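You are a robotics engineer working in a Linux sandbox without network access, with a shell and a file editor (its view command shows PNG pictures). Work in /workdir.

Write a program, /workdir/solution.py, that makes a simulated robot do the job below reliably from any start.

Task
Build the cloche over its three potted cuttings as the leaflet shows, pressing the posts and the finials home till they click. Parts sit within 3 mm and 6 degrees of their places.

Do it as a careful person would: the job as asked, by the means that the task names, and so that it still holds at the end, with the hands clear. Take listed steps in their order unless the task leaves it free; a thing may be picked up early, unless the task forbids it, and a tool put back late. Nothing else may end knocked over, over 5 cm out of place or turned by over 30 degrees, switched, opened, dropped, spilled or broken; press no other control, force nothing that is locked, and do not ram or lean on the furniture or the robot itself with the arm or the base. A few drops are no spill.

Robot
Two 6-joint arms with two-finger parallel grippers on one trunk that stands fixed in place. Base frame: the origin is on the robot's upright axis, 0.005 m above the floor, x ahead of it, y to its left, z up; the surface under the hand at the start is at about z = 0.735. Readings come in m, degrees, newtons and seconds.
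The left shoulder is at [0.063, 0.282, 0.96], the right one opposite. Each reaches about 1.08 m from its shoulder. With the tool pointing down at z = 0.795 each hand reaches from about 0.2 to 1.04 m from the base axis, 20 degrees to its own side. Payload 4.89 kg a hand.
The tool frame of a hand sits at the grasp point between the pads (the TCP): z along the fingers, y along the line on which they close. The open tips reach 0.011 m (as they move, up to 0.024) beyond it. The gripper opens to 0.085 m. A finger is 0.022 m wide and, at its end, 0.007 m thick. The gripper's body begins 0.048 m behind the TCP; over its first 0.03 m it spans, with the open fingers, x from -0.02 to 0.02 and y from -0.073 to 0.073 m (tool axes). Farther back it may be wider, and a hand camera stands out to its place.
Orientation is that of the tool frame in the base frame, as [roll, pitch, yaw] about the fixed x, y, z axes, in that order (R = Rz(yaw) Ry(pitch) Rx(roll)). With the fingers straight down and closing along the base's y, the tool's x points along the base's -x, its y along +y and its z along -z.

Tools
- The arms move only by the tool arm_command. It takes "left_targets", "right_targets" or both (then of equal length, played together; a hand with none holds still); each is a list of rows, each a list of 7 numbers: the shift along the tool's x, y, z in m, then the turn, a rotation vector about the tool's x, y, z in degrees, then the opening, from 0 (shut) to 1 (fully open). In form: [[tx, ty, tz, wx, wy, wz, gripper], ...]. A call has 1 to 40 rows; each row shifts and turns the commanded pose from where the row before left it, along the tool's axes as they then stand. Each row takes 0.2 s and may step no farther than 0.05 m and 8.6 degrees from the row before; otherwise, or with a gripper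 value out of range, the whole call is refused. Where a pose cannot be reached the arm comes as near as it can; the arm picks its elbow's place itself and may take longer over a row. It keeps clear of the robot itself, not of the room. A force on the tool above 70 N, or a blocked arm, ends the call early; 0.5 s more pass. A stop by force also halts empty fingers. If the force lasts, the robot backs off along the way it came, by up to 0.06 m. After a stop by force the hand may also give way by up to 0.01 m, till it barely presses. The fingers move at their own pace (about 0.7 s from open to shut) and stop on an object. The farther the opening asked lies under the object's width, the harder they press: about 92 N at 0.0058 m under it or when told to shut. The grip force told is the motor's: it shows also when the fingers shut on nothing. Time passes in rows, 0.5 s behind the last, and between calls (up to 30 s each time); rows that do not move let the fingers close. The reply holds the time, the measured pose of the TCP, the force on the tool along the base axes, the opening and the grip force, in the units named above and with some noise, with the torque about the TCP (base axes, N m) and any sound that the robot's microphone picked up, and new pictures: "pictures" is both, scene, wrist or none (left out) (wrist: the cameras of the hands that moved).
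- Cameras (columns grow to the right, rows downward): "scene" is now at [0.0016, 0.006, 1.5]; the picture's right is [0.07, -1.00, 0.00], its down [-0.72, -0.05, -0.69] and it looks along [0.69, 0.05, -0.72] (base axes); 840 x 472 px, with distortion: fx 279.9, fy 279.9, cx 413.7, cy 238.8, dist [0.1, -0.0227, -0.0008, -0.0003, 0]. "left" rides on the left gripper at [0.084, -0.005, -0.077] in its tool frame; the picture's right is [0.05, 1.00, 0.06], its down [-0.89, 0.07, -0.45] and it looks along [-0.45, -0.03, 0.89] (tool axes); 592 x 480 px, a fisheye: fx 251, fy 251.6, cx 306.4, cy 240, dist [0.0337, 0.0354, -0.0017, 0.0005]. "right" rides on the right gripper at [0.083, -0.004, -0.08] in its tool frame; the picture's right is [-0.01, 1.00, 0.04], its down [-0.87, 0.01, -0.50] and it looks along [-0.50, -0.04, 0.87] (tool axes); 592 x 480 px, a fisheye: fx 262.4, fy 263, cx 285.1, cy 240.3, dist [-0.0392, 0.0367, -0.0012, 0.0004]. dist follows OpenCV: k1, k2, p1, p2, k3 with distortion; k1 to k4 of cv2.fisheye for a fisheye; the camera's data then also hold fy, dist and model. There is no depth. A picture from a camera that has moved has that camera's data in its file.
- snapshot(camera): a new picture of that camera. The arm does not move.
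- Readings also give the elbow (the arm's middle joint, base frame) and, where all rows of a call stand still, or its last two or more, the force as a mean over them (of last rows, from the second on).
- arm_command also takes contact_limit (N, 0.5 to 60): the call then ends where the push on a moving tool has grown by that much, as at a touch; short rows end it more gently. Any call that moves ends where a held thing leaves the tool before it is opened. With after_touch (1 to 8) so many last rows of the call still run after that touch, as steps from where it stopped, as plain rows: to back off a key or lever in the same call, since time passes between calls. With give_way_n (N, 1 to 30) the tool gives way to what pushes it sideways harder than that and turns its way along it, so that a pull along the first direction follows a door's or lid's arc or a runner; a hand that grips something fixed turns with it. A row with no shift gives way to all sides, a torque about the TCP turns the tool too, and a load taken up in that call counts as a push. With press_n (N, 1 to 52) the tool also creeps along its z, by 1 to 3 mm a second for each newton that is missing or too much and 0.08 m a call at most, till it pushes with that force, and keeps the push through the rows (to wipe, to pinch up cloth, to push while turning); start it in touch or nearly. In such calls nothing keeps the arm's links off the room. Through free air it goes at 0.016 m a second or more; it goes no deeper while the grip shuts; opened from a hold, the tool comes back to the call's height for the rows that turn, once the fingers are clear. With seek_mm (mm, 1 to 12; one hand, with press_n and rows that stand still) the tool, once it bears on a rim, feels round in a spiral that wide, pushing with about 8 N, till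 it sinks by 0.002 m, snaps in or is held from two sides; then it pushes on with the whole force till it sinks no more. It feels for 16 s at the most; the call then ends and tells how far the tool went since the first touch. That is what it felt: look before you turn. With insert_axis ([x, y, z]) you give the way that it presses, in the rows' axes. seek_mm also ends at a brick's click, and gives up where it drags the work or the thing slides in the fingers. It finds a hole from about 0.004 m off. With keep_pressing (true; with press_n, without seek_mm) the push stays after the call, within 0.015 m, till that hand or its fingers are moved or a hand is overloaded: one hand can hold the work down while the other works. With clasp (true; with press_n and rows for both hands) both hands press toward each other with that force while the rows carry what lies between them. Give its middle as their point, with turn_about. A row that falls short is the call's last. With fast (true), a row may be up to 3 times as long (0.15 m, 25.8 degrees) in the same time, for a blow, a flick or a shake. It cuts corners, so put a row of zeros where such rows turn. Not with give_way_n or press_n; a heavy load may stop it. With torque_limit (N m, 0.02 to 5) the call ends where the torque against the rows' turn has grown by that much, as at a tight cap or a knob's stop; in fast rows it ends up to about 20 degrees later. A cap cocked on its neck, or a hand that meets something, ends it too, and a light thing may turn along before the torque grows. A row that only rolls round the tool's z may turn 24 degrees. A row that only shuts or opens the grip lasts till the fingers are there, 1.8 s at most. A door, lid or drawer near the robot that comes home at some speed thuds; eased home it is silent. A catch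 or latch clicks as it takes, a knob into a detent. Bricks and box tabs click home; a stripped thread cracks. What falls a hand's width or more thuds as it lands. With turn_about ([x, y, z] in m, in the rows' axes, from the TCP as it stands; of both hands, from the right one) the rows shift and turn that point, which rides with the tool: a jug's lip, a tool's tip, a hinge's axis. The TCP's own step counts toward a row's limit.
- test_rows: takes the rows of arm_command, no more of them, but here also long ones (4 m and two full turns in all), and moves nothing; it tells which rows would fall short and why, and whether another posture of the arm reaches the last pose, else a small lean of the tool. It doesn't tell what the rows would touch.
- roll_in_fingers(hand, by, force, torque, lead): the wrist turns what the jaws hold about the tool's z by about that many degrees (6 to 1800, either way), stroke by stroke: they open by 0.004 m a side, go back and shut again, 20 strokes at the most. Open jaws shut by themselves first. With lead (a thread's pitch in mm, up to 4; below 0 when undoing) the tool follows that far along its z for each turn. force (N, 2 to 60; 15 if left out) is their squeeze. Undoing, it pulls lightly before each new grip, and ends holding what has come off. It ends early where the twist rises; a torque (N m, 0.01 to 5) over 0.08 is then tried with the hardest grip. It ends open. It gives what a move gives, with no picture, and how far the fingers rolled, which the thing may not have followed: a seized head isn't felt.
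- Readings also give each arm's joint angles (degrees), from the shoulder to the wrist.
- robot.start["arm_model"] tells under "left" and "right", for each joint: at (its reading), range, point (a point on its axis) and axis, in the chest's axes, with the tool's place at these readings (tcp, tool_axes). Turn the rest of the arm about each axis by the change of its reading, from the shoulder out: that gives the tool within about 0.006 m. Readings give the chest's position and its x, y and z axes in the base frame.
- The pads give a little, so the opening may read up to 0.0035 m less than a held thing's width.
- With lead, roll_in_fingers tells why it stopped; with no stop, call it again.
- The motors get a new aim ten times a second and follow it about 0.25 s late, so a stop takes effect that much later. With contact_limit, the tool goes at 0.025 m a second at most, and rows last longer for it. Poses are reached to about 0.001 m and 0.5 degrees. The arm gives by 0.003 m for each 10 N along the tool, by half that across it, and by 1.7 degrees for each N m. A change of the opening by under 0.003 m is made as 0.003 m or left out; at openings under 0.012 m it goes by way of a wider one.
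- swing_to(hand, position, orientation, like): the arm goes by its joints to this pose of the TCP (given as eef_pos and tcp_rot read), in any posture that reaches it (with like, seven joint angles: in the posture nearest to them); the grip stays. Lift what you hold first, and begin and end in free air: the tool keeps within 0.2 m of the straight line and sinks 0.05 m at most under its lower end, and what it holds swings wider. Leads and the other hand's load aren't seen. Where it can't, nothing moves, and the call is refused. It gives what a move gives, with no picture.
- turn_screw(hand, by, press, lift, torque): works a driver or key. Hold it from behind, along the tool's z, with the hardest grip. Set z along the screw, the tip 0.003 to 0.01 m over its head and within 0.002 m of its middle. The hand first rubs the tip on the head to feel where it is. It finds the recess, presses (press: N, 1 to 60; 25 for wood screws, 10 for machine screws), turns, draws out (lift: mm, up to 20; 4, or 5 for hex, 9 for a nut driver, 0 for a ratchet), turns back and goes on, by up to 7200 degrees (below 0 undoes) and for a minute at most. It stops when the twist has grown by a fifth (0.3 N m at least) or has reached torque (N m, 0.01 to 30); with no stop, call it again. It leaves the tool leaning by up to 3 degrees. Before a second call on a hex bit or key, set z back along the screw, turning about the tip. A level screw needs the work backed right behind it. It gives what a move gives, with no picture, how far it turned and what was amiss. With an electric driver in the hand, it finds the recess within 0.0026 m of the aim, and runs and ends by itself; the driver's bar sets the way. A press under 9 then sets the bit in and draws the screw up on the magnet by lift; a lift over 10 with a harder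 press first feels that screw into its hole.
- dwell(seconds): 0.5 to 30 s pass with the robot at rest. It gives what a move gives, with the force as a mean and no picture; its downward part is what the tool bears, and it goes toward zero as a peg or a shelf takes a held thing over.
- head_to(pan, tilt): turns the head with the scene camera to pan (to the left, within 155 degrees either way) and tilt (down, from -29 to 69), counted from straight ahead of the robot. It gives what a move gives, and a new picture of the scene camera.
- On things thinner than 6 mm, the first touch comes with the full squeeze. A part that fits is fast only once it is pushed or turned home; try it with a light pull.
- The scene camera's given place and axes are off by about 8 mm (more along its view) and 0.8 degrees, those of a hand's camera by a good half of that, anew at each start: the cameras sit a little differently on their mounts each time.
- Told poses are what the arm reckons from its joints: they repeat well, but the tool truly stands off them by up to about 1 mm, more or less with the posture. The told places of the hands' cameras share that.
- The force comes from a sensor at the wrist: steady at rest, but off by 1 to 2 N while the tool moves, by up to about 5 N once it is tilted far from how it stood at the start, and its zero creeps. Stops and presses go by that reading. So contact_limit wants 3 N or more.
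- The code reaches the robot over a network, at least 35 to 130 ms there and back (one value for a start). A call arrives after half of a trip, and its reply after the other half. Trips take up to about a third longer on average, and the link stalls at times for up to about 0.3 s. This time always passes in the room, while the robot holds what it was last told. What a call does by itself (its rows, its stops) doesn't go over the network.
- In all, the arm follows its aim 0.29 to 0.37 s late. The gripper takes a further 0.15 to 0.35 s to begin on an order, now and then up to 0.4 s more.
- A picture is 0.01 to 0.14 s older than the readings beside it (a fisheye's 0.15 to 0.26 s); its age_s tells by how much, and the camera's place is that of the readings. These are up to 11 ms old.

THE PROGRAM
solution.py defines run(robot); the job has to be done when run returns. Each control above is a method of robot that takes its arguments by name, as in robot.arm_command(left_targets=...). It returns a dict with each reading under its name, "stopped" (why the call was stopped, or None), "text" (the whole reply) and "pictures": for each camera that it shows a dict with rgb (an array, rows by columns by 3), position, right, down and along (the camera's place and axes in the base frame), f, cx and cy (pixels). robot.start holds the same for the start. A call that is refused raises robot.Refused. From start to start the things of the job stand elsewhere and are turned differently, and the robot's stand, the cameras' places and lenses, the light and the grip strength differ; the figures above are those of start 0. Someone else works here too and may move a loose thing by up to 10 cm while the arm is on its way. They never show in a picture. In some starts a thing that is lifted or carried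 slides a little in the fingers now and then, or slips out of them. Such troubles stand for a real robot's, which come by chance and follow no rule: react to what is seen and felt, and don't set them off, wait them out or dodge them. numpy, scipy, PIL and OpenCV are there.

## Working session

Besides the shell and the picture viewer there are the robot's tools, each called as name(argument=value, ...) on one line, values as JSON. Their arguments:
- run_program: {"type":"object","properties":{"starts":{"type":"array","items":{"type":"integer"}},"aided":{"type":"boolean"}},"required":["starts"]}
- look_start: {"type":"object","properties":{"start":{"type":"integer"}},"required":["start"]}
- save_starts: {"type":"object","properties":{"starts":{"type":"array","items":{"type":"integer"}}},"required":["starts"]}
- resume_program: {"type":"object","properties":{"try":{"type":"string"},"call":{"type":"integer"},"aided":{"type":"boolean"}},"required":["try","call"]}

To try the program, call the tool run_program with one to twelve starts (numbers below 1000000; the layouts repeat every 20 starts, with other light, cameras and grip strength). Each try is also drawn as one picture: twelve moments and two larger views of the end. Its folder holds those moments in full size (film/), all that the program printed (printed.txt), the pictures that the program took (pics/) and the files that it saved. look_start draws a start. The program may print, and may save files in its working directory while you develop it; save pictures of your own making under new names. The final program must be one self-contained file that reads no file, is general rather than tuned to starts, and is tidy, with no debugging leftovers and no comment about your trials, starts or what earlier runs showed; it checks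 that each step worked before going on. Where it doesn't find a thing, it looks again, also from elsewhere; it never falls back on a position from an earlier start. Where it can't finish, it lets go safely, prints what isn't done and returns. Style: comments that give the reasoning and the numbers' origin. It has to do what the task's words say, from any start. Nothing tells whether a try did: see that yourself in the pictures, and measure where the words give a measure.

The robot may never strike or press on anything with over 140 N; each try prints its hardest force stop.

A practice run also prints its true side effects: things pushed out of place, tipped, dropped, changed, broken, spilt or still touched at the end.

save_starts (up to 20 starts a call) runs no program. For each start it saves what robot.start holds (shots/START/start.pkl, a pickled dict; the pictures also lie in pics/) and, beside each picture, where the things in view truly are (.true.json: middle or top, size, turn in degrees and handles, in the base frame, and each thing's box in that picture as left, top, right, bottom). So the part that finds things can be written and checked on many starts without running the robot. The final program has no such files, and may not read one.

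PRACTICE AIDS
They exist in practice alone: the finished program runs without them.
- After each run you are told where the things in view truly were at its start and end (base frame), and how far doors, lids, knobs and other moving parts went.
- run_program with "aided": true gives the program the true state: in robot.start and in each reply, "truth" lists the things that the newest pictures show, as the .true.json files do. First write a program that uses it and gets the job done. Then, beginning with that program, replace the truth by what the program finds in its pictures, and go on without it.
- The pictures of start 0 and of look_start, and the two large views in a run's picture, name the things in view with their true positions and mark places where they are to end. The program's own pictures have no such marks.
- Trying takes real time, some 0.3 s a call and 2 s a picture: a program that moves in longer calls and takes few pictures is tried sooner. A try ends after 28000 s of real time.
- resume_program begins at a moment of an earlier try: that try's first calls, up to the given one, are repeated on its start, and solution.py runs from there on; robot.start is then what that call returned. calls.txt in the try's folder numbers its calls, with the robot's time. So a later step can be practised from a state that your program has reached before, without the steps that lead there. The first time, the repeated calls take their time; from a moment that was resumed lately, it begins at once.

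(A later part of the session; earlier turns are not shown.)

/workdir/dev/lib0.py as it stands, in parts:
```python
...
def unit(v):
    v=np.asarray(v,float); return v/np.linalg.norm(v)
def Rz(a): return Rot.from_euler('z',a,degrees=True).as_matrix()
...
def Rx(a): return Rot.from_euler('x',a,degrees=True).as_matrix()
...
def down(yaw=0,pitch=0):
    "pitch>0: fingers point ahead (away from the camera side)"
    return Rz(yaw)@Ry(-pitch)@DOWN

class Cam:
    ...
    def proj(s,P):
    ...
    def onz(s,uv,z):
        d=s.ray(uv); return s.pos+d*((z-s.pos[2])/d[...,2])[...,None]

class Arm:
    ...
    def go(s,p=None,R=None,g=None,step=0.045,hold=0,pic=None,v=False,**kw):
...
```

```bash
cd /workdir; cat > sum.py <<'E'
import json,pickle,numpy as np
def truth(s):
    T={}
    for c in ('scene','left','right'):
        for t in json.load(open(f'shots/{s}/pics/000_{c}.true.json'))['things']: T[tuple(t['centre'])]=t
    return list(T.values())
def rr(c): return '%2d/%2d'%(100*np.hypot(c[0]-.06,c[1]-.42),100*np.hypot(c[0]-.06,c[1]+.42))
for s in list(range(20))+[20,24,35]:
    T=truth(s); g=lambda n:[t for t in T if n in t['name']]
    b=g('base')[0]
    print(s,b['centre'][:2],b['yaw'],b['size'][0],rr(b['centre']),'pot',*[rr(t['centre']) for t in g('potted')],'pane',rr(g('pane')[0]['centre']),rr(g('pane')[-1]['centre']),'fr',rr(g('frame')[0]['centre']),'roof',rr(g('roof')[0]['centre']),'fin',*[rr(t['centre']) for t in g('finial')])
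E
python3 sum.py
```

```text
0 [0.727, 0.09] -74.0 0.198 74/83 pot 89/92 60/71 93/88 pane 63/102 72/103 fr 87/66 roof 106/92 fin 79/54 111/71
1 [0.64, 0.061] -74.0 0.196 68/75 pot 57/65 86/89 99/63 pane 55/90 64/98 fr 81/56 roof 95/76 fin 94/52 66/60
2 [0.69, 0.075] -70.0 0.206 71/80 pot 53/75 83/89 56/68 pane 62/92 71/102 fr 83/62 roof 95/82 fin 104/72 99/57
3 [0.702, 0.116] -87.0 0.207 71/83 pot 60/63 51/68 87/43 pane 51/89 59/98 fr 75/53 roof 90/67 fin 73/43 91/53
4 [0.823, -0.025] 10.0 0.201 88/85 pot 68/75 71/67 74/64 pane 118/86 109/77 fr 94/65 roof 86/103 fin 108/58 107/65
5 [0.651, 0.129] 4.0 0.207 65/80 pot 52/67 86/90 76/72 pane 61/99 71/107 fr 77/55 roof 97/78 fin 91/50 80/66
6 [0.635, 0.025] -75.0 0.197 69/72 pot 53/68 62/57 88/76 pane 56/86 65/94 fr 84/53 roof 99/75 fin 108/63 98/54
7 [0.661, -0.076] -99.0 0.207 77/69 pot 80/89 65/54 64/76 pane 64/86 75/91 fr 90/50 roof 101/67 fin 102/42 105/54
8 [0.703, 0.064] -95.0 0.205 73/80 pot 65/111 65/66 93/52 pane 66/97 76/101 fr 81/58 roof 99/73 fin 87/46 87/90
9 [0.824, -0.024] -48.0 0.201 88/86 pot 68/73 75/73 79/68 pane 79/98 86/108 fr 95/61 roof 114/78 fin 99/51 113/59
10 [0.795, 0.021] 98.0 0.208 83/85 pot 61/73 73/62 65/67 pane 72/99 83/105 fr 86/59 roof 101/80 fin 112/71 98/57
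11 [0.584, 0.264] -83.0 0.198 54/86 pot 41/79 76/88 47/75 pane 86/82 79/85 fr 68/70 roof 60/108 fin 82/68 82/61
12 [0.618, 0.07] -107.0 0.196 65/74 pot 46/73 54/66 82/87 pane 58/91 66/100 fr 71/51 roof 87/67 fin 98/66 90/56
13 [0.701, 0.086] -99.0 0.203 72/81 pot 57/77 63/70 83/95 pane 93/72 100/82 fr 79/62 roof 77/105 fin 65/63 107/73
14 [0.802, 0.027] -113.0 0.198 83/86 pot 64/79 96/102 70/71 pane 69/102 79/106 fr 91/63 roof 103/86 fin 77/66 109/79
15 [0.844, -0.031] 10.0 0.202 90/87 pot 61/96 78/70 77/61 pane 101/78 112/86 fr 93/61 roof 87/106 fin 107/59 103/51
16 [0.793, 0.09] -75.0 0.201 80/89 pot 64/80 96/89 68/71 pane 79/108 89/116 fr 86/65 roof 104/84 fin 101/68 96/62
17 [0.705, 0.046] -81.0 0.199 74/79 pot 83/89 58/72 68/59 pane 74/96 84/103 fr 83/56 roof 98/71 fin 104/64 92/49
18 [0.823, 0.023] -104.0 0.205 86/88 pot 67/79 71/75 71/65 pane 73/95 82/104 fr 88/62 roof 112/85 fin 106/64 98/52
19 [0.788, 0.103] -2.0 0.201 79/89 pot 87/109 99/91 62/83 pane 104/81 110/92 fr 85/75 roof 74/102 fin 92/64 82/59
20 [0.727, 0.09] -74.0 0.198 74/83 pot 89/92 60/71 93/88 pane 63/102 72/103 fr 87/66 roof 106/92 fin 79/54 111/71
24 [0.823, -0.025] 10.0 0.201 88/85 pot 68/75 71/67 74/64 pane 118/86 109/77 fr 94/65 roof 86/103 fin 108/58 107/65
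35 [0.844, -0.03] 10.0 0.202 90/87 pot 61/97 78/70 77/61 pane 101/78 112/86 fr 93/61 roof 87/106 fin 107/59 103/51
```

```bash
cd /workdir; cat > dev/e2.py <<'E'
LOG=[]
def snap(a,tag):
    r=a.robot.snapshot(camera=a.side); LOG.append((tag,a.side,r)); return r
def campose(a,target,yaw,pitch,dist,roll=0,off=(0,0)):
    R=down(yaw,pitch)@Rx(roll); c=np.array([0.084,-0.005,-0.077]); al=unit([-0.45+off[0],off[1],0.89])
    return np.array(target)-R@(c+al*dist),R
def run(robot):
    L=Arm(robot,'left');R=Arm(robot,'right')
    B=np.array([0.727,0.09,0.759])
    for a,sg in ((L,1),(R,-1)):
        home=a.cp.copy()
        for yaw,pitch,dist,roll,off in [(0,0,.3,0,(0,0)),(0,0,.2,0,(.2,0)),(0,0,.2,0,(.5,.5)),(0,0,.2,0,(.5,-.5)),(0,20,.24,0,(.1,0)),(45,0,.2,0,(.3,0)),(90,0,.2,0,(.3,0)),(120,0,.19,0,(.6,0)),(20,0,.19,0,(.9,0)),(-45,10,.2,15,(.3,0)),(-90,0,.2,0,(.3,0)),(-140,0,.2,0,(.3,0)),(-175,0,.2,0,(.3,0)),(-60,0,.26,0,(.3,0))]:
            p,Rm=campose(a,B,yaw*sg,pitch,dist,roll*sg,off)
            p[2]=max(p[2],0.86)
            if sg>0 and abs(yaw)>30 or off[1]: p[2]=max(p[2],0.875)
            a.go(p,Rm,hold=3); snap(a,'cal')
        a.go(home,down(0))
    pickle.dump(LOG,open('log.pkl','wb'))
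E
cat dev/lib0.py dev/e2.py > solution.py
```

```text
(no output)
```

run_program(starts=[0], aided=true)

```text
start 0: the program ran to its end; ended at 81 s after 58 calls; force stops 0; side effects: none; picture: runs/005_start0/film.png
truly, at the start (base frame, m): cloche base middle [0.727, 0.09, 0.747], turned -74.0 degrees; potted coleus cutting middle [0.866, 0.036, 0.776], turned -39.0 degrees; potted coleus cutting middle [0.569, 0.085, 0.776], turned -111.0 degrees; potted coleus cutting middle [0.865, -0.049, 0.776], turned -126.0 degrees; short acrylic pane middle [0.693, 0.383, 0.793], turned 55.0 degrees; short acrylic pane middle [0.72, 0.364, 0.793], turned 55.0 degrees; long acrylic pane middle [0.748, 0.345, 0.793], turned 55.0 degrees; long acrylic pane middle [0.775, 0.326, 0.793], turned 55.0 degrees; cloche top frame middle [0.685, -0.192, 0.742], turned -68.0 degrees; cloche roof middle [0.952, -0.165, 0.773], turned -172.0 degrees; grooved post middle [0.602, 0.443, 0.806], turned 163.0 degrees; grooved post middle [0.596, 0.396, 0.806], turned 167.0 degrees; grooved post middle [0.589, 0.35, 0.806], turned -126.0 degrees; grooved post middle [0.582, 0.304, 0.806], turned 105.0 degrees; brass finial middle [0.557, -0.197, 0.742], turned -154.0 degrees; brass finial middle [0.777, -0.431, 0.742], turned -10.0 degrees
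truly, at the end (base frame, m): cloche base middle [0.727, 0.09, 0.747], turned -74.0 degrees; potted coleus cutting middle [0.866, 0.036, 0.776], turned -39.0 degrees; potted coleus cutting middle [0.569, 0.085, 0.776], turned -111.0 degrees; potted coleus cutting middle [0.865, -0.049, 0.776], turned -126.0 degrees; short acrylic pane middle [0.693, 0.383, 0.793], turned 55.0 degrees; short acrylic pane middle [0.72, 0.364, 0.793], turned 55.0 degrees; long acrylic pane middle [0.748, 0.345, 0.793], turned 55.0 degrees; long acrylic pane middle [0.775, 0.326, 0.793], turned 55.0 degrees; cloche top frame middle [0.685, -0.192, 0.742], turned -68.0 degrees; cloche roof middle [0.952, -0.165, 0.773], turned -172.0 degrees; grooved post middle [0.602, 0.443, 0.806], turned 163.0 degrees; grooved post middle [0.596, 0.396, 0.806], turned 167.0 degrees; grooved post middle [0.589, 0.35, 0.806], turned -126.0 degrees; grooved post middle [0.582, 0.304, 0.806], turned 105.0 degrees; brass finial middle [0.557, -0.197, 0.742], turned -154.0 degrees; brass finial middle [0.777, -0.431, 0.742], turned -10.0 degrees
```

```bash
cd /workdir; ls runs; ls -la runs/*5_start0
```

```text
002_start0
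003_start0
005_start0
total 25120
drwxr-xr-x 4 agent agent     4096 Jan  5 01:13 .
drwxr-xr-x 5 agent agent     4096 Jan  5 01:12 ..
-rw-r--r-- 1 agent agent     1175 Jan  1  1970 calls.txt
drwxr-xr-x 2 agent agent     4096 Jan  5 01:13 film
-rw-r--r-- 1 agent agent  1740330 Jan  1  1970 film.png
-rw-r--r-- 1 agent agent 23950725 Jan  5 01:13 log.pkl
drwxr-xr-x 2 agent agent     4096 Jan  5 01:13 pics
-rw-r--r-- 1 agent agent        0 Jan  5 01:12 printed.txt
-rw-r--r-- 1 agent agent     4392 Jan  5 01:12 solution.py
```

```bash
cd /workdir; df -h . | tail -1; cat > dev/ba.py <<'E'
import sys;sys.path.insert(0,'dev')
from lib0 import *
def ortho(c,ctr,half,z,res,yaw=0):
    n=int(2*half/res); g=(np.arange(n)-n/2+.5)*res
    U,V=np.meshgrid(g,g); P=np.stack([U,-V,0*U],-1)@Rz(yaw).T+[ctr[0],ctr[1],z]
    uv=c.proj(P).astype(np.float32)
    return cv2.remap(c.rgb,uv[...,0],uv[...,1],cv2.INTER_CUBIC),uv
if __name__=='__main__':
    LOG=pickle.load(open('runs/005_start0/log.pkl','rb'))
    ims=[ortho(Cam(r['pictures'][s]),(0.727,0.09),0.13,0.759,0.001,-74)[0] for t,s,r in LOG]
    W=np.vstack([np.hstack(ims[i:i+7]) for i in range(0,28,7)])
    cv2.imwrite('pics/m.png',W[...,::-1])
E
python3 dev/ba.py
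```

```text
/dev/vda        252G  1.6G   80G   2% /
```

View /workdir/pics/m.png

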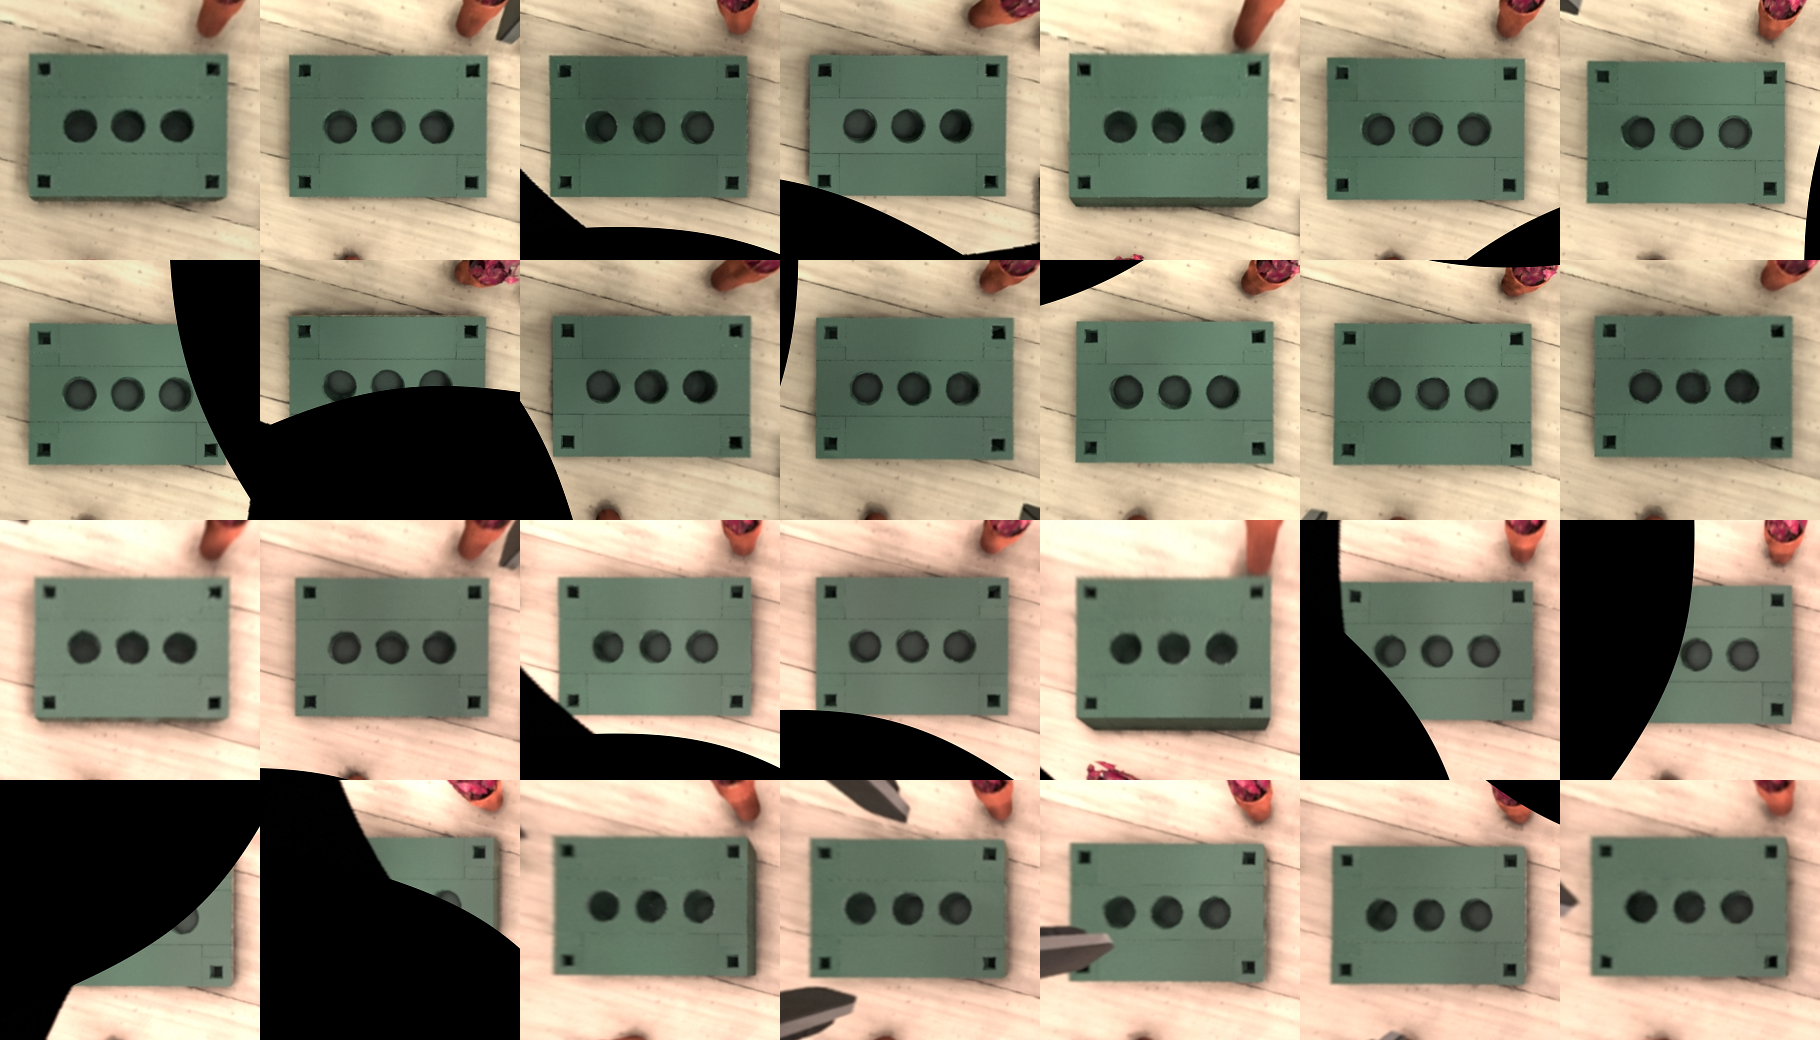

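```bash
cd /workdir; cat > dev/ba2.py <<'E'
import sys;sys.path.insert(0,'dev')
from ba import *
from scipy.optimize import least_squares
import copy
np.set_printoptions(precision=3,suppress=True,linewidth=170)
def fix(c,m):
    d=copy.copy(c); d.pos=c.pos+m[:3]*1e-3@c.R; d.R=Rot.from_rotvec(m[3:6],degrees=True).as_matrix().T@c.R
    if len(m)>6:
        d.K=c.K.copy(); d.K[0,0]+=m[6];d.K[1,1]+=m[6]+m[7];d.K[0,2]+=m[8];d.K[1,2]+=m[9]; d.D=c.D+[m[10]*.01,0,0,0]
    return d
if __name__=='__main__':
  LOG=pickle.load(open('runs/005_start0/log.pkl','rb'))
  for side in ('left','right'):
    C=[Cam(r['pictures'][s]) for t,s,r in LOG if s==side]
    x=np.zeros(7); ctr=np.array([0.76,0.09]); half=.24; res=.001
    for it in range(3):
        O=[]
        for c in C:
            im,uv=ortho(fix(c,x[1:7]),ctr,half,0.735+x[0]*1e-3,res)
            g=im.astype(np.float32).mean(2); ok=(g>110)&(im[...,0]>im[...,1]); ok=cv2.morphologyEx(ok.astype(np.uint8),cv2.MORPH_CLOSE,np.ones((5,5)))
            ok=cv2.erode(ok,np.ones((61,61)))
            g=np.log(im[...,2].astype(np.float32)+5);g=cv2.GaussianBlur(g,(0,0),1)-cv2.GaussianBlur(g,(0,0),4)
            O.append((g,ok,uv))
        M=[];S=10 if it==0 else 3;h=16
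        for i in range(len(C)):
          for j in range(i):
            A=[];Bq=[];Wt=[]
            for v in range(30,450,20):
              for u in range(30,450,20):
                if not(O[i][1][v,u] and O[j][1][v,u]): continue
                r=cv2.matchTemplate(O[j][0][v-h-S:v+h+S+1,u-h-S:u+h+S+1],O[i][0][v-h:v+h+1,u-h:u+h+1],cv2.TM_CCOEFF_NORMED)
                _,mx,_,(a,b)=cv2.minMaxLoc(r)
                if mx<.75 or min(a,b)==0 or max(a,b)==2*S: continue
                q=r[b-1:b+2,a-1:a+2].astype(float); g=np.array([q[1,2]-q[1,0],q[2,1]-q[0,1]])/2
                xy=(q[2,2]+q[0,0]-q[0,2]-q[2,0])/4;H=-np.array([[q[1,2]+q[1,0]-2*q[1,1],xy],[xy,q[2,1]+q[0,1]-2*q[1,1]]])
                e,V=np.linalg.eigh(H)
                if e[0]<.025: continue
                d=np.linalg.solve(H,g)+[a-S,b-S]
                A.append(O[i][2][v,u]);Bq.append([cv2.getRectSubPix(np.ascontiguousarray(O[j][2][v-14:v+15,u-14:u+15,k]),(1,1),(14+d[0],14+d[1]))[0,0] for k in (0,1)])
            if A: M.append((i,j,np.array(A,float),np.array(Bq,float)))
        def f(x,per=None):
            F=[fix(c,x[1:]) for c in C];z=0.735+x[0]*1e-3
            if per is not None:
                for k,c in enumerate(F): c.pos=c.pos+per[k]*1e-3
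            return np.concatenate([(F[i].onz(A,z)-F[j].onz(B,z))[:,:2].ravel() for i,j,A,B in M])*1e3
        s=least_squares(f,x,loss='cauchy',f_scale=.3,diff_step=None);x=s.x
        print(side,len(s.fun),x,np.median(abs(s.fun)))
    s=least_squares(f,np.r_[x,np.zeros(5)],loss='cauchy',f_scale=.3);print(' intr',s.x,np.median(abs(s.fun)))
    s2=least_squares(lambda y:np.r_[f(y[:12],y[12:].reshape(-1,3)),y[12:]*.3],np.r_[s.x,np.zeros(3*len(C))],loss='soft_l1',f_scale=.2,max_nfev=20);print(s2.x[:12],np.median(abs(s2.fun)));print(s2.x[12:].reshape(-1,3).T)
E
time python3 dev/ba2.py
```

```text
left 4040 [-0.679 -2.259 -1.184 -0.661  0.586 -0.151  0.052] 0.17485693524642992
left 4488 [-0.775 -2.26  -1.2   -0.576  0.594 -0.149  0.045] 0.1628868748652923
left 4472 [-0.763 -2.26  -1.193 -0.585  0.594 -0.15   0.045] 0.16288523715901615
 intr [-0.672 -2.785 -1.166 -0.676  0.779 -0.393  0.07   0.061 -0.297 -1.437 -0.792  0.036] 0.126847790195235
[-1.821 -2.13  -2.709  4.367  0.701 -0.325  0.136 -0.377 -0.396 -0.794 -0.21   0.08 ] 0.06536513994748194
[[ 1.795  0.18  -0.936 -0.694  0.466  0.043  0.054  0.705 -1.897  0.429 -0.143 -0.263 -0.361  0.247]
 [ 0.208 -0.103  1.237 -1.753  0.347  0.159  0.276 -0.586 -0.811  0.388 -0.083  0.137  0.058 -0.291]
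 [-1.257  0.307  0.327  0.079  0.032 -0.064 -0.104  0.096  0.284 -0.054  0.101  0.201  0.022 -0.941]]
right 1298 [-0.541  1.555 -1.495 -5.909  0.345  0.025 -0.039] 0.17565649558012789
right 1686 [-0.614  1.485 -1.492 -5.893  0.353  0.04  -0.03 ] 0.15307862395362754
right 1698 [-0.608  1.485 -1.502 -5.906  0.35   0.039 -0.029] 0.15161367619983407
 intr [-0.889  1.7   -2.226 -6.177  0.537  0.343 -0.018  1.137 -0.085  1.512 -1.306 -0.336] 0.13005705506155973
[-0.994  1.505 -2.163 -4.562  0.544 -0.035  0.066  0.272 -0.238 -0.086 -1.005 -0.159] 0.07396359380340556
[[ 0.425  0.085 -0.314  0.334  0.016  0.039  0.178  0.    -0.624 -0.152 -0.09  -0.07   0.044  0.035]
 [-0.026 -0.334  0.054 -0.694  0.328  0.26   0.198  0.    -0.215 -0.043  0.154 -0.04  -0.099  0.282]
 [-0.551 -0.366 -0.002  0.519 -0.033  0.169  0.179 -0.     0.202 -0.004  0.102  0.146 -0.05  -0.411]]
real	0m10.466s
user	0m14.187s
sys	0m0.308s
```

```bash
cd /workdir; cat > dev/e3.py <<'E'
LOG=[]
def snap(a,tag):
    r=a.robot.snapshot(camera=a.side); LOG.append((tag,a.side,r)); return r
def run(robot):
  try: run2(robot)
  finally: pickle.dump(LOG,open('log.pkl','wb'))
def run2(robot):
    L=Arm(robot,'left');R=Arm(robot,'right');Z=np.array([0,0,1.])
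    L.go([0.582,0.23,0.95],down(-90),g=0); L.go([0.582,0.228,0.835],contact_limit=5,hold=2); snap(L,'posttop')
    L.go([0.582,0.19,0.825],contact_limit=5,hold=2); snap(L,'posttop')
    L.go([0.582,0.19,0.93]); L.go([0.582,0.304,0.92],down(-75),g=.5); L.go([0.582,0.304,0.85],hold=2);snap(L,'pre')
    L.go(g=0,v=True,hold=2);snap(L,'grip');L.go([0.582,0.304,0.88],step=.005,v=True,hold=3);snap(L,'lift');L.go([0.582,0.304,1.03])
    L.go([0.65,0.1,1.05],down(-45,90),v=True); d=L.cR[:,2];F=L.cp+d*.1
    R.go(F+d*.075+Z*.08,down(-45),g=0);R.go(F+d*.08-Z*.03,contact_limit=5,hold=2);snap(R,'postfoot')
    R.go(F+d*.12-Z*.035,contact_limit=5,hold=2);snap(R,'postfoot')
    R.go([0.7,-0.3,1.05],down(0))
    L.go([0.6,0.2,1.03],down(-74))
    B=np.array([0.727,0.09,0.759]); S=B+Rz(-74)@[-0.0842,-0.056,0]
    L.go(S+Z*.118,hold=2);snap(L,'over')
    r=L.go(S+Z*.085,contact_limit=5,step=.002,v=True)
    r=L.go(press_n=45,seek_mm=4,hold=5,v=True);snap(L,'in')
    L.go(g=.5,v=True);L.go(L.cp+Z*.06)
    L.go([0.76,0.12,0.92],down(16+90),g=1);L.go([0.80,0.06,0.92],down(60),g=1);L.go([0.85,0.10,0.85],down(80),g=.2)
    L.go([0.825,0.10,0.79],contact_limit=5,hold=2);snap(L,'socket')
    L.go([0.825,0.10,0.95]);
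    # pot
    L.go([0.569,0.085,0.92],down(-20),g=.8);L.go([0.569,0.085,0.782],contact_limit=5,hold=2,v=True);snap(L,'pot')
    for w in (.044,.041,.038,.035):
        r=L.go(g=w/.085,v=True)
        if r['left_grip_force']>5:break
    L.go([0.569,0.085,1.0],hold=3,v=True);snap(L,'potheld')
    R.go([0.6,-0.1,1.02],down(90,63),g=1);R.go([0.58,0.03,1.02],down(90,63),hold=2,contact_limit=5);snap(R,'potside')
    R.go([0.6,-0.3,1.02],down(0))
    L.go([0.727,0.09,1.0],down(-74));L.go([0.727,0.09,0.812]);L.go([0.727,0.09,0.78],contact_limit=4,step=.002,v=True);snap(L,'potin')
    L.go(g=.7);L.go([0.727,0.09,1.0]);L.go([0.6,0.35,1.05],down(0))
    # roof
    R.go([0.952,-0.165,0.88],down(8),g=.5);R.go([0.952,-0.165,0.814],contact_limit=5,v=True);R.go(g=0,v=True);R.go([0.952,-0.165,0.9]);R.go([0.6,-0.05,1.1],down(0),hold=3,v=True);snap(R,'roofheld')
    L.go([0.6,0.2,1.09],down(-90,63),g=1);L.go([0.6,0.045,1.07],hold=2,contact_limit=5);snap(L,'roofside');L.go([0.67,0.045,1.11],hold=2,contact_limit=5);snap(L,'roofside')
    L.go([0.6,0.1,1.03],down(-90,85),hold=2);L.go([0.6,0.05,1.03],hold=2);snap(L,'roofunder');L.go([0.6,0.15,1.07],down(-90,63))
    R.go(R=down(90));L.go([0.6,0.07,1.07],hold=2);snap(L,'roofend');L.go([0.6,0.2,1.07])
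    R.go([0.952,-0.165,0.9],down(8));R.go([0.952,-0.165,0.82]);R.go([0.952,-0.165,0.81],contact_limit=4);R.go(g=.5);R.go([0.952,-0.165,0.9])
    # frame
    G=np.array([0.685,-0.192,0.735])+Rz(-68)@[0,-0.056,0]
    R.go(G+Z*.12,down(-68),g=.5);R.go(G+Z*.026,contact_limit=5,v=True);R.go(g=0,v=True);R.go(G+Z*.2);R.go([0.6,-0.1,1.12],down(0),hold=3,v=True);snap(R,'frameheld')
    L.go([0.6,0.1,1.06],down(-90,95));L.go([0.6,0.02,1.06],hold=2);snap(L,'frameunder');L.go([0.68,-0.02,1.06],hold=2);snap(L,'frameunder');L.go([0.6,0.2,1.06])
    R.go(G+Z*.2,down(-68));R.go(G+Z*.032);R.go(G+Z*.02,contact_limit=4);R.go(g=.5);R.go(G+Z*.1)
    # finial
    G=np.array([0.777,-0.431,0.735]);R.go(G+Z*.1,down(-10));R.go(G+Z*.026,hold=2);snap(R,'fin');R.go(g=0,v=True);R.go(G+Z*.2,hold=2);snap(R,'finheld')
    L.go([0.6,0.3,1.1],down(45),g=0)
    R.go([0.65,-0.05,1.05],down(45,90));d=R.cR[:,2];F=R.cp+d*.02
    L.go(F+d*.1+Z*.08);L.go(F+d*.095-Z*.02,contact_limit=5,hold=2);snap(L,'fintip');L.go(F+d*.12+Z*.1)
    R.go(R=down(45,90)@Rz(-90));R.go(R=down(45,90)@Rz(-150),v=True);L.go(F+d*.1-Z*.015,contact_limit=5,hold=2);snap(L,'finbore');L.go(F+d*.12+Z*.1)
E
cat dev/lib0.py dev/e3.py > solution.py
```

```text
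(no output)
```

run_program(starts=[0], aided=true)

```text
start 0: the program ran to its end; ended at 234 s after 112 calls; force stops 0; side effects: cl finial is still touched; picture: runs/006_start0/film.png
truly, at the start (base frame, m): cloche base middle [0.727, 0.09, 0.747], turned -74.0 degrees; potted coleus cutting middle [0.866, 0.036, 0.776], turned -39.0 degrees; potted coleus cutting middle [0.569, 0.085, 0.776], turned -111.0 degrees; potted coleus cutting middle [0.865, -0.049, 0.776], turned -126.0 degrees; short acrylic pane middle [0.693, 0.383, 0.793], turned 55.0 degrees; short acrylic pane middle [0.72, 0.364, 0.793], turned 55.0 degrees; long acrylic pane middle [0.748, 0.345, 0.793], turned 55.0 degrees; long acrylic pane middle [0.775, 0.326, 0.793], turned 55.0 degrees; cloche top frame middle [0.685, -0.192, 0.742], turned -68.0 degrees; cloche roof middle [0.952, -0.165, 0.773], turned -172.0 degrees; grooved post middle [0.602, 0.443, 0.806], turned 163.0 degrees; grooved post middle [0.596, 0.396, 0.806], turned 167.0 degrees; grooved post middle [0.589, 0.35, 0.806], turned -126.0 degrees; grooved post middle [0.582, 0.304, 0.806], turned 105.0 degrees; brass finial middle [0.557, -0.197, 0.742], turned -154.0 degrees; brass finial middle [0.777, -0.431, 0.742], turned -10.0 degrees
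truly, at the end (base frame, m): cloche base middle [0.726, 0.09, 0.747], turned -74.0 degrees; potted coleus cutting middle [0.866, 0.036, 0.776], turned -39.0 degrees; potted coleus cutting middle [0.726, 0.089, 0.784], turned -166.0 degrees; potted coleus cutting middle [0.865, -0.049, 0.776], turned -126.0 degrees; short acrylic pane middle [0.693, 0.383, 0.793], turned 55.0 degrees; short acrylic pane middle [0.72, 0.364, 0.793], turned 55.0 degrees; long acrylic pane middle [0.748, 0.345, 0.793], turned 55.0 degrees; long acrylic pane middle [0.775, 0.326, 0.793], turned 55.0 degrees; cloche top frame middle [0.685, -0.193, 0.742], turned -68.0 degrees; cloche roof middle [0.954, -0.168, 0.773], turned -173.0 degrees; grooved post middle [0.602, 0.443, 0.806], turned 163.0 degrees; grooved post middle [0.596, 0.396, 0.806], turned 167.0 degrees; grooved post middle [0.589, 0.35, 0.806], turned -126.0 degrees; grooved post middle [0.649, 0.155, 0.81], turned 106.0 degrees; brass finial middle [0.557, -0.197, 0.742], turned -154.0 degrees; brass finial middle [0.664, -0.039, 1.05], turned -143.0 degrees
| stopped in row 1 (right hand): the force on the tool changed by as much as was asked; the commanded pose now lies on the row's line, as far along as the tool got
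GO [ 0.6331 -0.213   0.761 ] {'contact_limit': 5} 
 t: 177.2 | right_eef_pos: [0.6235, -0.2161, 0.7573] | right_tcp_rot: [179.7, 0.0, 112.3] | right_wrist_force: [-0.3, -0.2, 1.7] | right_torque: [0.04, 0.02, -0.01] | right_width: 0.042 | right_grip_force: 0.0 | right joints allow a turn about the tool's z of: [100.0, -250.0] | stopped in row 3 (right hand): the force on the tool changed by as much as was asked; the commanded pose now lies on the row's line, as far along as the tool got
GO [ 0.6235 -0.2161  0.7573] {} 
 t: 178.8 | right_eef_pos: [0.6238, -0.2164, 0.759] | right_tcp_rot: [179.9, 0.0, 112.3] | right_wrist_force: [-1.3, -0.4, 5.8] | right_mean force: [-1.42, -0.42, 4.34] | right_torque: [0.07, 0.19, 0.15] | right_width: 0.0205 | right_grip_force: 91.4 | right joints allow a turn about the tool's z of: [100.0, -250.0]
GO [ 0.6  -0.1   1.12] {} 
 t: 183.4 | right_eef_pos: [0.5997, -0.0999, 1.1192] | right_tcp_rot: [180.0, 0.3, 179.8] | right_wrist_force: [-0.2, 0.1, -0.7] | right_mean force: [-0.41, 0.06, -0.25] | right_torque: [-0.08, -0.03, 0.0] | right_width: 0.0205 | right_grip_force: 91.8 | right joints allow a turn about the tool's z of: [150.0, -190.0]
GO [ 0.6331 -0.213   0.755 ] {'contact_limit': 4} 
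 t: 195.3 | right_eef_pos: [0.633, -0.2128, 0.7589] | right_tcp_rot: [179.9, 0.1, 111.8] | right_wrist_force: [0.0, 0.1, 1.4] | right_torque: [-0.02, 0.05, 0.01] | right_width: 0.0205 | right_grip_force: 91.9 | right joints allow a turn about the tool's z of: [100.0, -250.0] | stopped in row 1 (right hand): the force on the tool changed by as much as was asked; the commanded pose now lies on the row's line, as far along as the tool got
GO [ 0.777 -0.431  0.761] {} 
 t: 204.0 | right_eef_pos: [0.7773, -0.4318, 0.7608] | right_tcp_rot: [179.9, -0.2, 169.8] | right_wrist_force: [-0.4, 0.4, 1.3] | right_mean force: [-0.48, 0.15, 1.2] | right_torque: [-0.07, -0.06, 0.01] | right_width: 0.0147 | right_grip_force: 91.4 | right joints allow a turn about the tool's z of: [170.0, -170.0]
GO [ 0.65 -0.05  1.05] {} 
 t: 226.7 | right_eef_pos: [0.65, -0.0509, 1.0497] | right_tcp_rot: [-89.9, -59.8, -45.1] | right_wrist_force: [-4.1, 2.2, -1.7] | right_torque: [0.36, -0.13, -0.58] | right_width: 0.0147 | right_grip_force: 91.8 | right joints allow a turn about the tool's z of: [320.0, -20.0]
```

```bash
cd /workdir; sed -E 's/(left|right)_//g; s/\| (left|right) joints allow[^|]*//; s/the force on the tool changed.*got/TOUCH/' runs/006_start0/printed.txt | head -48 | cut -c1-420; cat > dev/showlog.py <<'E'
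import sys,pickle,cv2,numpy as np
LOG=pickle.load(open(sys.argv[1],'rb')); tags=sys.argv[3:]
ims=[]
for i,(t,s,r) in enumerate(LOG):
    if t in tags or str(i) in tags:
        im=r['pictures'][s]['rgb'][...,::-1].copy(); cv2.putText(im,f'{i} {t}',(5,15),0,.5,(0,255,255)); ims.append(im)
while len(ims)%3: ims.append(ims[0]*0)
cv2.imwrite(sys.argv[2],np.vstack([np.hstack(ims[i:i+3]) for i in range(0,len(ims),3)]))
E
python3 dev/showlog.py runs/006_start0/log.pkl pics/m.png posttop pre grip postfoot over in socket
```

```text
GO [0.582 0.304 0.85 ] {} 
 t: 17.9 | eef_pos: [0.5821, 0.3038, 0.85] | tcp_rot: [-180.0, -0.1, 104.9] | wrist_force: [-0.7, 0.1, 0.9] | mean force: [-0.5, 0.01, 0.8] | torque: [-0.04, -0.05, 0.0] | width: 0.0185 | grip_force: 91.8 
GO [0.582 0.304 0.88 ] {} 
 t: 20.7 | eef_pos: [0.5822, 0.3039, 0.88] | tcp_rot: [179.9, -0.1, 104.9] | wrist_force: [0.1, -0.2, -1.0] | mean force: [0.08, -0.21, -0.73] | torque: [0.03, 0.0, -0.02] | width: 0.0185 | grip_force: 92.0 
GO [0.65 0.1  1.05] {} 
 t: 25.3 | eef_pos: [0.6499, 0.0994, 1.0508] | tcp_rot: [110.1, 89.8, 65.2] | wrist_force: [0.6, -0.3, -2.9] | torque: [-0.28, -0.24, 0.03] | width: 0.0185 | grip_force: 91.8 
GO [0.65   0.1555 0.844 ] {'contact_limit': 5} 
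 t: 46.9 | eef_pos: [0.6498, 0.1556, 0.8541] | tcp_rot: [180.0, 0.1, 106.2] | wrist_force: [0.0, 0.2, 0.3] | torque: [-0.03, -0.03, 0.01] | width: 0.0185 | grip_force: 91.4 | stopped in row 15 (left hand): TOUCH
GO [0.6498 0.1556 0.8541] {'press_n': 45, 'seek_mm': 4} 
 t: 64.2 | eef_pos: [0.6502, 0.1545, 0.8541] | tcp_rot: [-179.3, -0.7, 106.2] | wrist_force: [-6.4, 4.5, 8.6] | mean force: [-1.08, -0.07, 7.58] | torque: [0.26, 0.47, -0.01] | width: 0.0185 | grip_force: 92.0 | the left tool went since the first touch: [0.0001, -0.0011, -0.0001]
GO [0.6502 0.1545 0.8541] {} 
 t: 66.0 | eef_pos: [0.6502, 0.1544, 0.8542] | tcp_rot: [-179.3, -0.8, 106.2] | wrist_force: [0.0, 0.6, 0.2] | mean force: [-0.11, 0.42, 0.38] | torque: [-0.07, -0.02, -0.01] | width: 0.0425 | grip_force: 0.1 
GO [0.569 0.085 0.782] {'contact_limit': 5} 
 t: 90.9 | eef_pos: [0.5715, 0.0827, 0.7778] | tcp_rot: [-180.0, 1.0, 160.1] | wrist_force: [-0.4, -0.2, 0.6] | mean force: [-0.31, 0.01, 0.51] | torque: [0.02, -0.07, 0.01] | width: 0.0684 | grip_force: 0.1 
GO [0.569 0.085 0.782] {} 
 t: 92.2 | eef_pos: [0.5715, 0.0827, 0.7779] | tcp_rot: [-180.0, 1.0, 160.1] | wrist_force: [-0.3, 0.0, 0.6] | mean force: [-0.4, 0.1, 0.52] | torque: [0.0, -0.06, 0.01] | width: 0.0444 | grip_force: 0.2 
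GO [0.569 0.085 0.782] {} 
 t: 93.8 | eef_pos: [0.5715, 0.0827, 0.7779] | tcp_rot: [-180.0, 1.0, 160.1] | wrist_force: [-0.4, 0.0, 0.5] | mean force: [-0.39, 0.05, 0.57] | torque: [-0.01, -0.07, 0.0] | width: 0.0411 | grip_force: 0.0 
GO [0.569 0.085 0.782] {} 
 t: 95.4 | eef_pos: [0.5719, 0.0827, 0.7791] | tcp_rot: [179.9, 1.1, 160.1] | wrist_force: [-0.5, 0.2, 4.8] | mean force: [-0.45, 0.2, 3.37] | torque: [0.06, -0.02, 0.01] | width: 0.0396 | grip_force: 18.6 
GO [0.569 0.085 1.   ] {} 
 t: 97.7 | eef_pos: [0.5676, 0.0845, 0.9958] | tcp_rot: [180.0, 1.0, 160.1] | wrist_force: [-0.4, 0.2, -0.8] | mean force: [-0.68, 0.39, -0.24] | torque: [-0.03, -0.08, -0.01] | width: 0.0396 | grip_force: 17.6 
GO [0.727 0.09  0.78 ] {'contact_limit': 4} 
 t: 117.1 | eef_pos: [0.7296, 0.0873, 0.7993] | tcp_rot: [179.2, 0.9, 106.2] | wrist_force: [-0.3, -0.6, -0.4] | torque: [-0.06, 0.0, 0.0] | width: 0.0396 | grip_force: 16.8 | stopped in row 8 (left hand): TOUCH
GO [ 0.952 -0.165  0.814] {'contact_limit': 5} 
 t: 129.0 | eef_pos: [0.9356, -0.1691, 0.8186] | tcp_rot: [179.8, 0.2, -172.2] | wrist_force: [-0.2, -0.5, 0.4] | torque: [0.06, -0.03, 0.0] | width: 0.0431 | grip_force: 0.1 
GO [ 0.952 -0.165  0.814] {} 
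 t: 130.7 | eef_pos: [0.9355, -0.1691, 0.8187] | tcp_rot: [179.8, 0.3, -172.2] | wrist_force: [-0.4, -0.2, 0.9] | mean force: [-0.26, -0.38, 0.66] | torque: [-0.06, -0.26, 0.0] | width: 0.0112 | grip_force: 91.8 
GO [ 0.6  -0.05  1.1 ] {} 
 t: 135.3 | eef_pos: [0.5831, -0.0536, 1.1033] | tcp_rot: [179.7, 0.3, 180.0] | wrist_force: [-0.2, -0.1, -1.4] | mean force: [-0.55, 0.06, -1.12] | torque: [0.0, 0.02, -0.01] | width: 0.0112 | grip_force: 91.7 
GO [ 0.952 -0.165  0.81 ] {'contact_limit': 4} 
 t: 168.5 | eef_pos: [0.9365, -0.1691, 0.8187] | tcp_rot: [179.9, 0.2, -172.3] | wrist_force: [-0.1, 0.3, -1.1] | torque: [-0.08, -0.05, 0.0] | width: 0.0112 | grip_force: 91.8 | stopped in row 1 (right hand): TOUCH
GO [ 0.6331 -0.213   0.761 ] {'contact_limit': 5} 
 t: 177.2 | eef_pos: [0.6235, -0.2161, 0.7573] | tcp_rot: [179.7, 0.0, 112.3] | wrist_force: [-0.3, -0.2, 1.7] | torque: [0.04, 0.02, -0.01] | width: 0.042 | grip_force: 0.0 | stopped in row 3 (right hand): TOUCH
GO [ 0.6235 -0.2161  0.7573] {} 
 t: 178.8 | eef_pos: [0.6238, -0.2164, 0.759] | tcp_rot: [179.9, 0.0, 112.3] | wrist_force: [-1.3, -0.4, 5.8] | mean force: [-1.42, -0.42, 4.34] | torque: [0.07, 0.19, 0.15] | width: 0.0205 | grip_force: 91.4 
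GO [ 0.6  -0.1   1.12] {} 
 t: 183.4 | eef_pos: [0.5997, -0.0999, 1.1192] | tcp_rot: [180.0, 0.3, 179.8] | wrist_force: [-0.2, 0.1, -0.7] | mean force: [-0.41, 0.06, -0.25] | torque: [-0.08, -0.03, 0.0] | width: 0.0205 | grip_force: 91.8 
GO [ 0.6331 -0.213   0.755 ] {'contact_limit': 4} 
 t: 195.3 | eef_pos: [0.633, -0.2128, 0.7589] | tcp_rot: [179.9, 0.1, 111.8] | wrist_force: [0.0, 0.1, 1.4] | torque: [-0.02, 0.05, 0.01] | width: 0.0205 | grip_force: 91.9 | stopped in row 1 (right hand): TOUCH
GO [ 0.777 -0.431  0.761] {} 
 t: 204.0 | eef_pos: [0.7773, -0.4318, 0.7608] | tcp_rot: [179.9, -0.2, 169.8] | wrist_force: [-0.4, 0.4, 1.3] | mean force: [-0.48, 0.15, 1.2] | torque: [-0.07, -0.06, 0.01] | width: 0.0147 | grip_force: 91.4 
GO [ 0.65 -0.05  1.05] {} 
 t: 226.7 | eef_pos: [0.65, -0.0509, 1.0497] | tcp_rot: [-89.9, -59.8, -45.1] | wrist_force: [-4.1, 2.2, -1.7] | torque: [0.36, -0.13, -0.58] | width: 0.0147 | grip_force: 91.8 
```

View /workdir/pics/m.png

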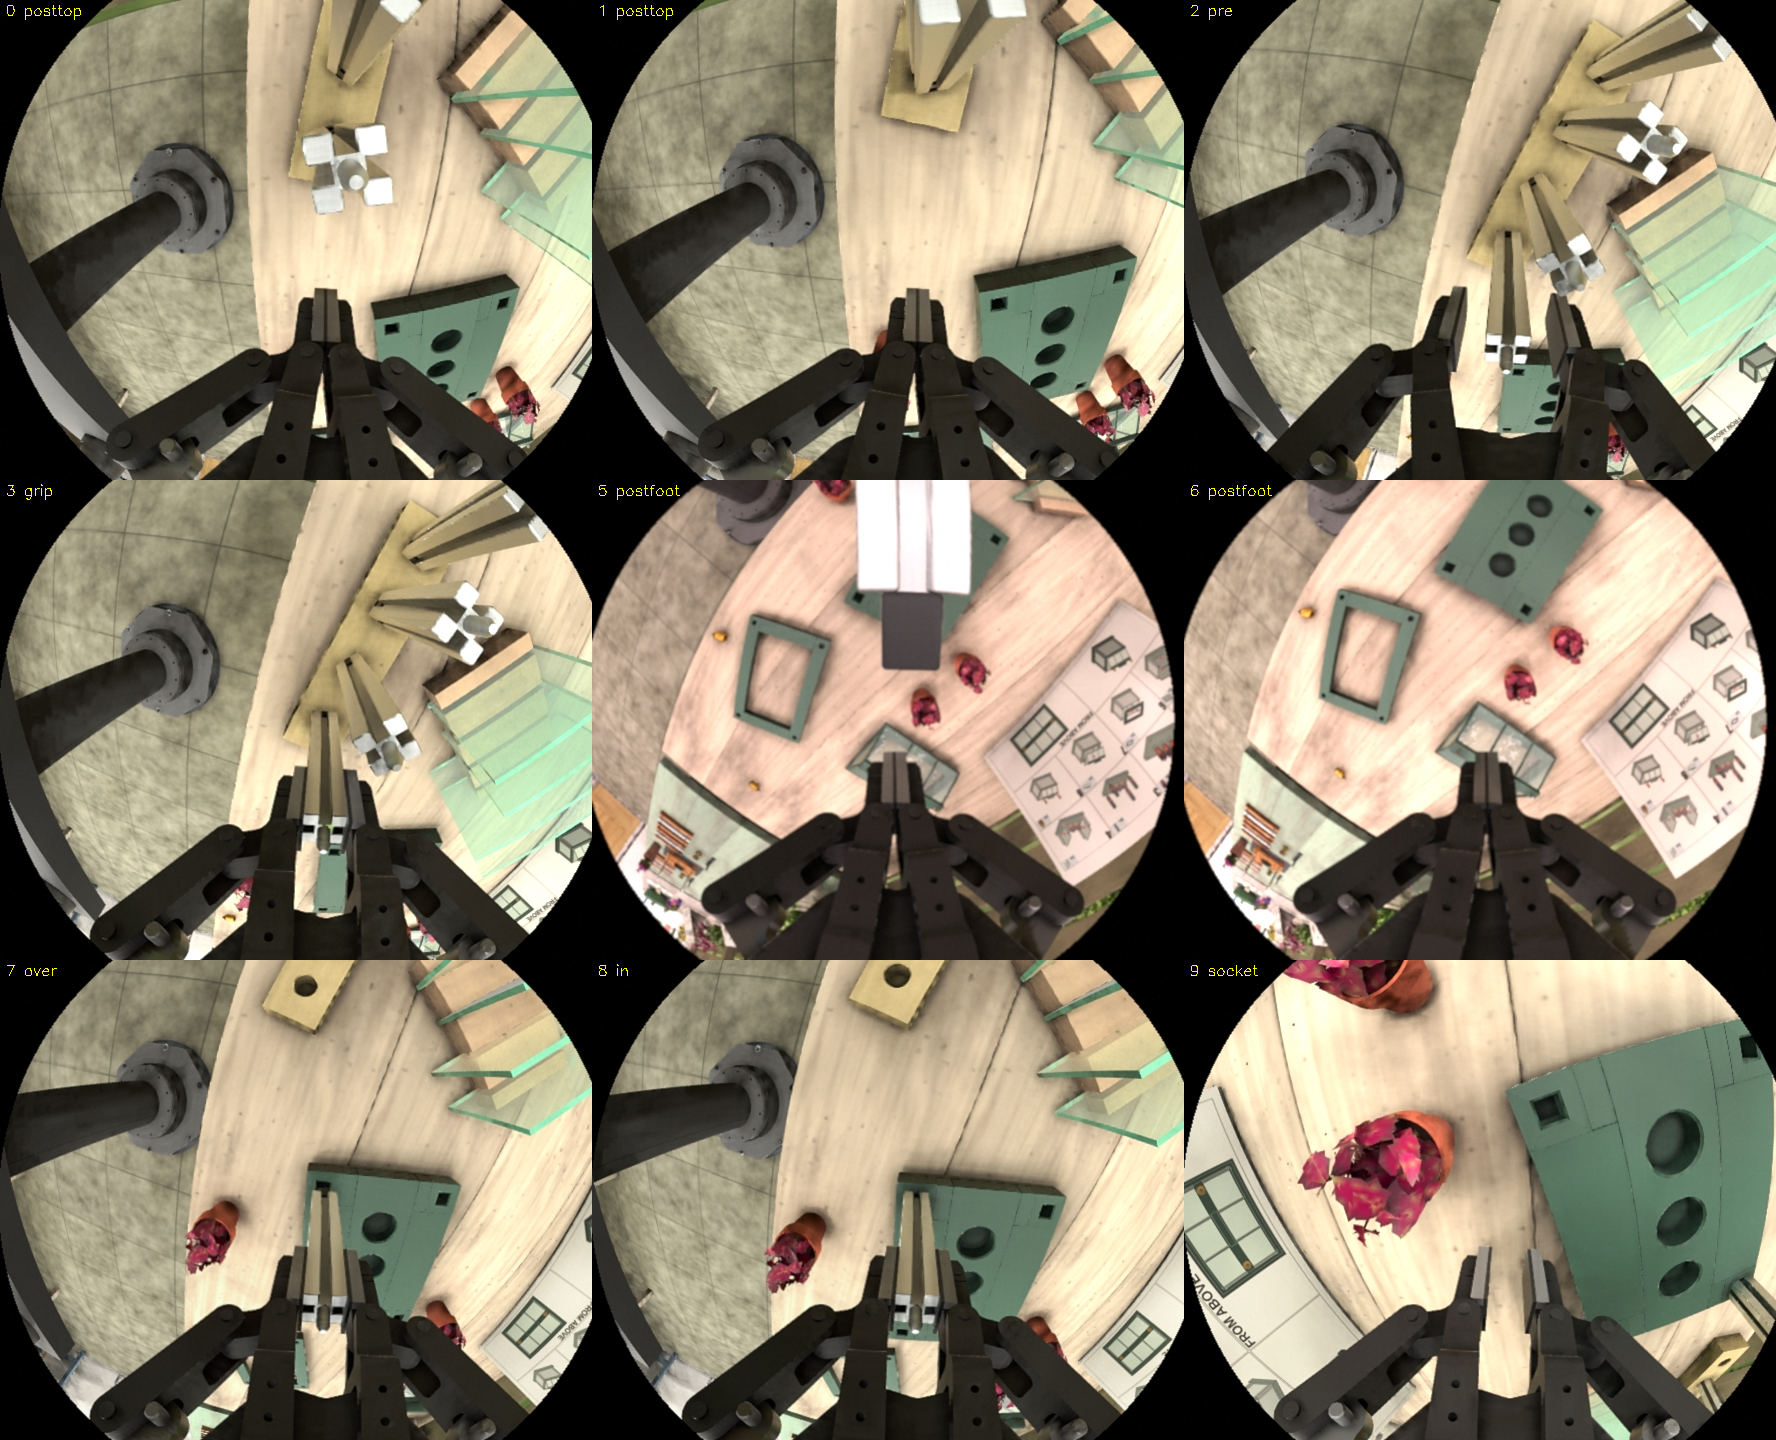

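```bash
cd /workdir; python3 dev/showlog.py runs/006_start0/log.pkl pics/m.png potheld potside roofheld roofside roofunder roofend frameheld frameunder finheld finbore
```

```text
(no output)
```

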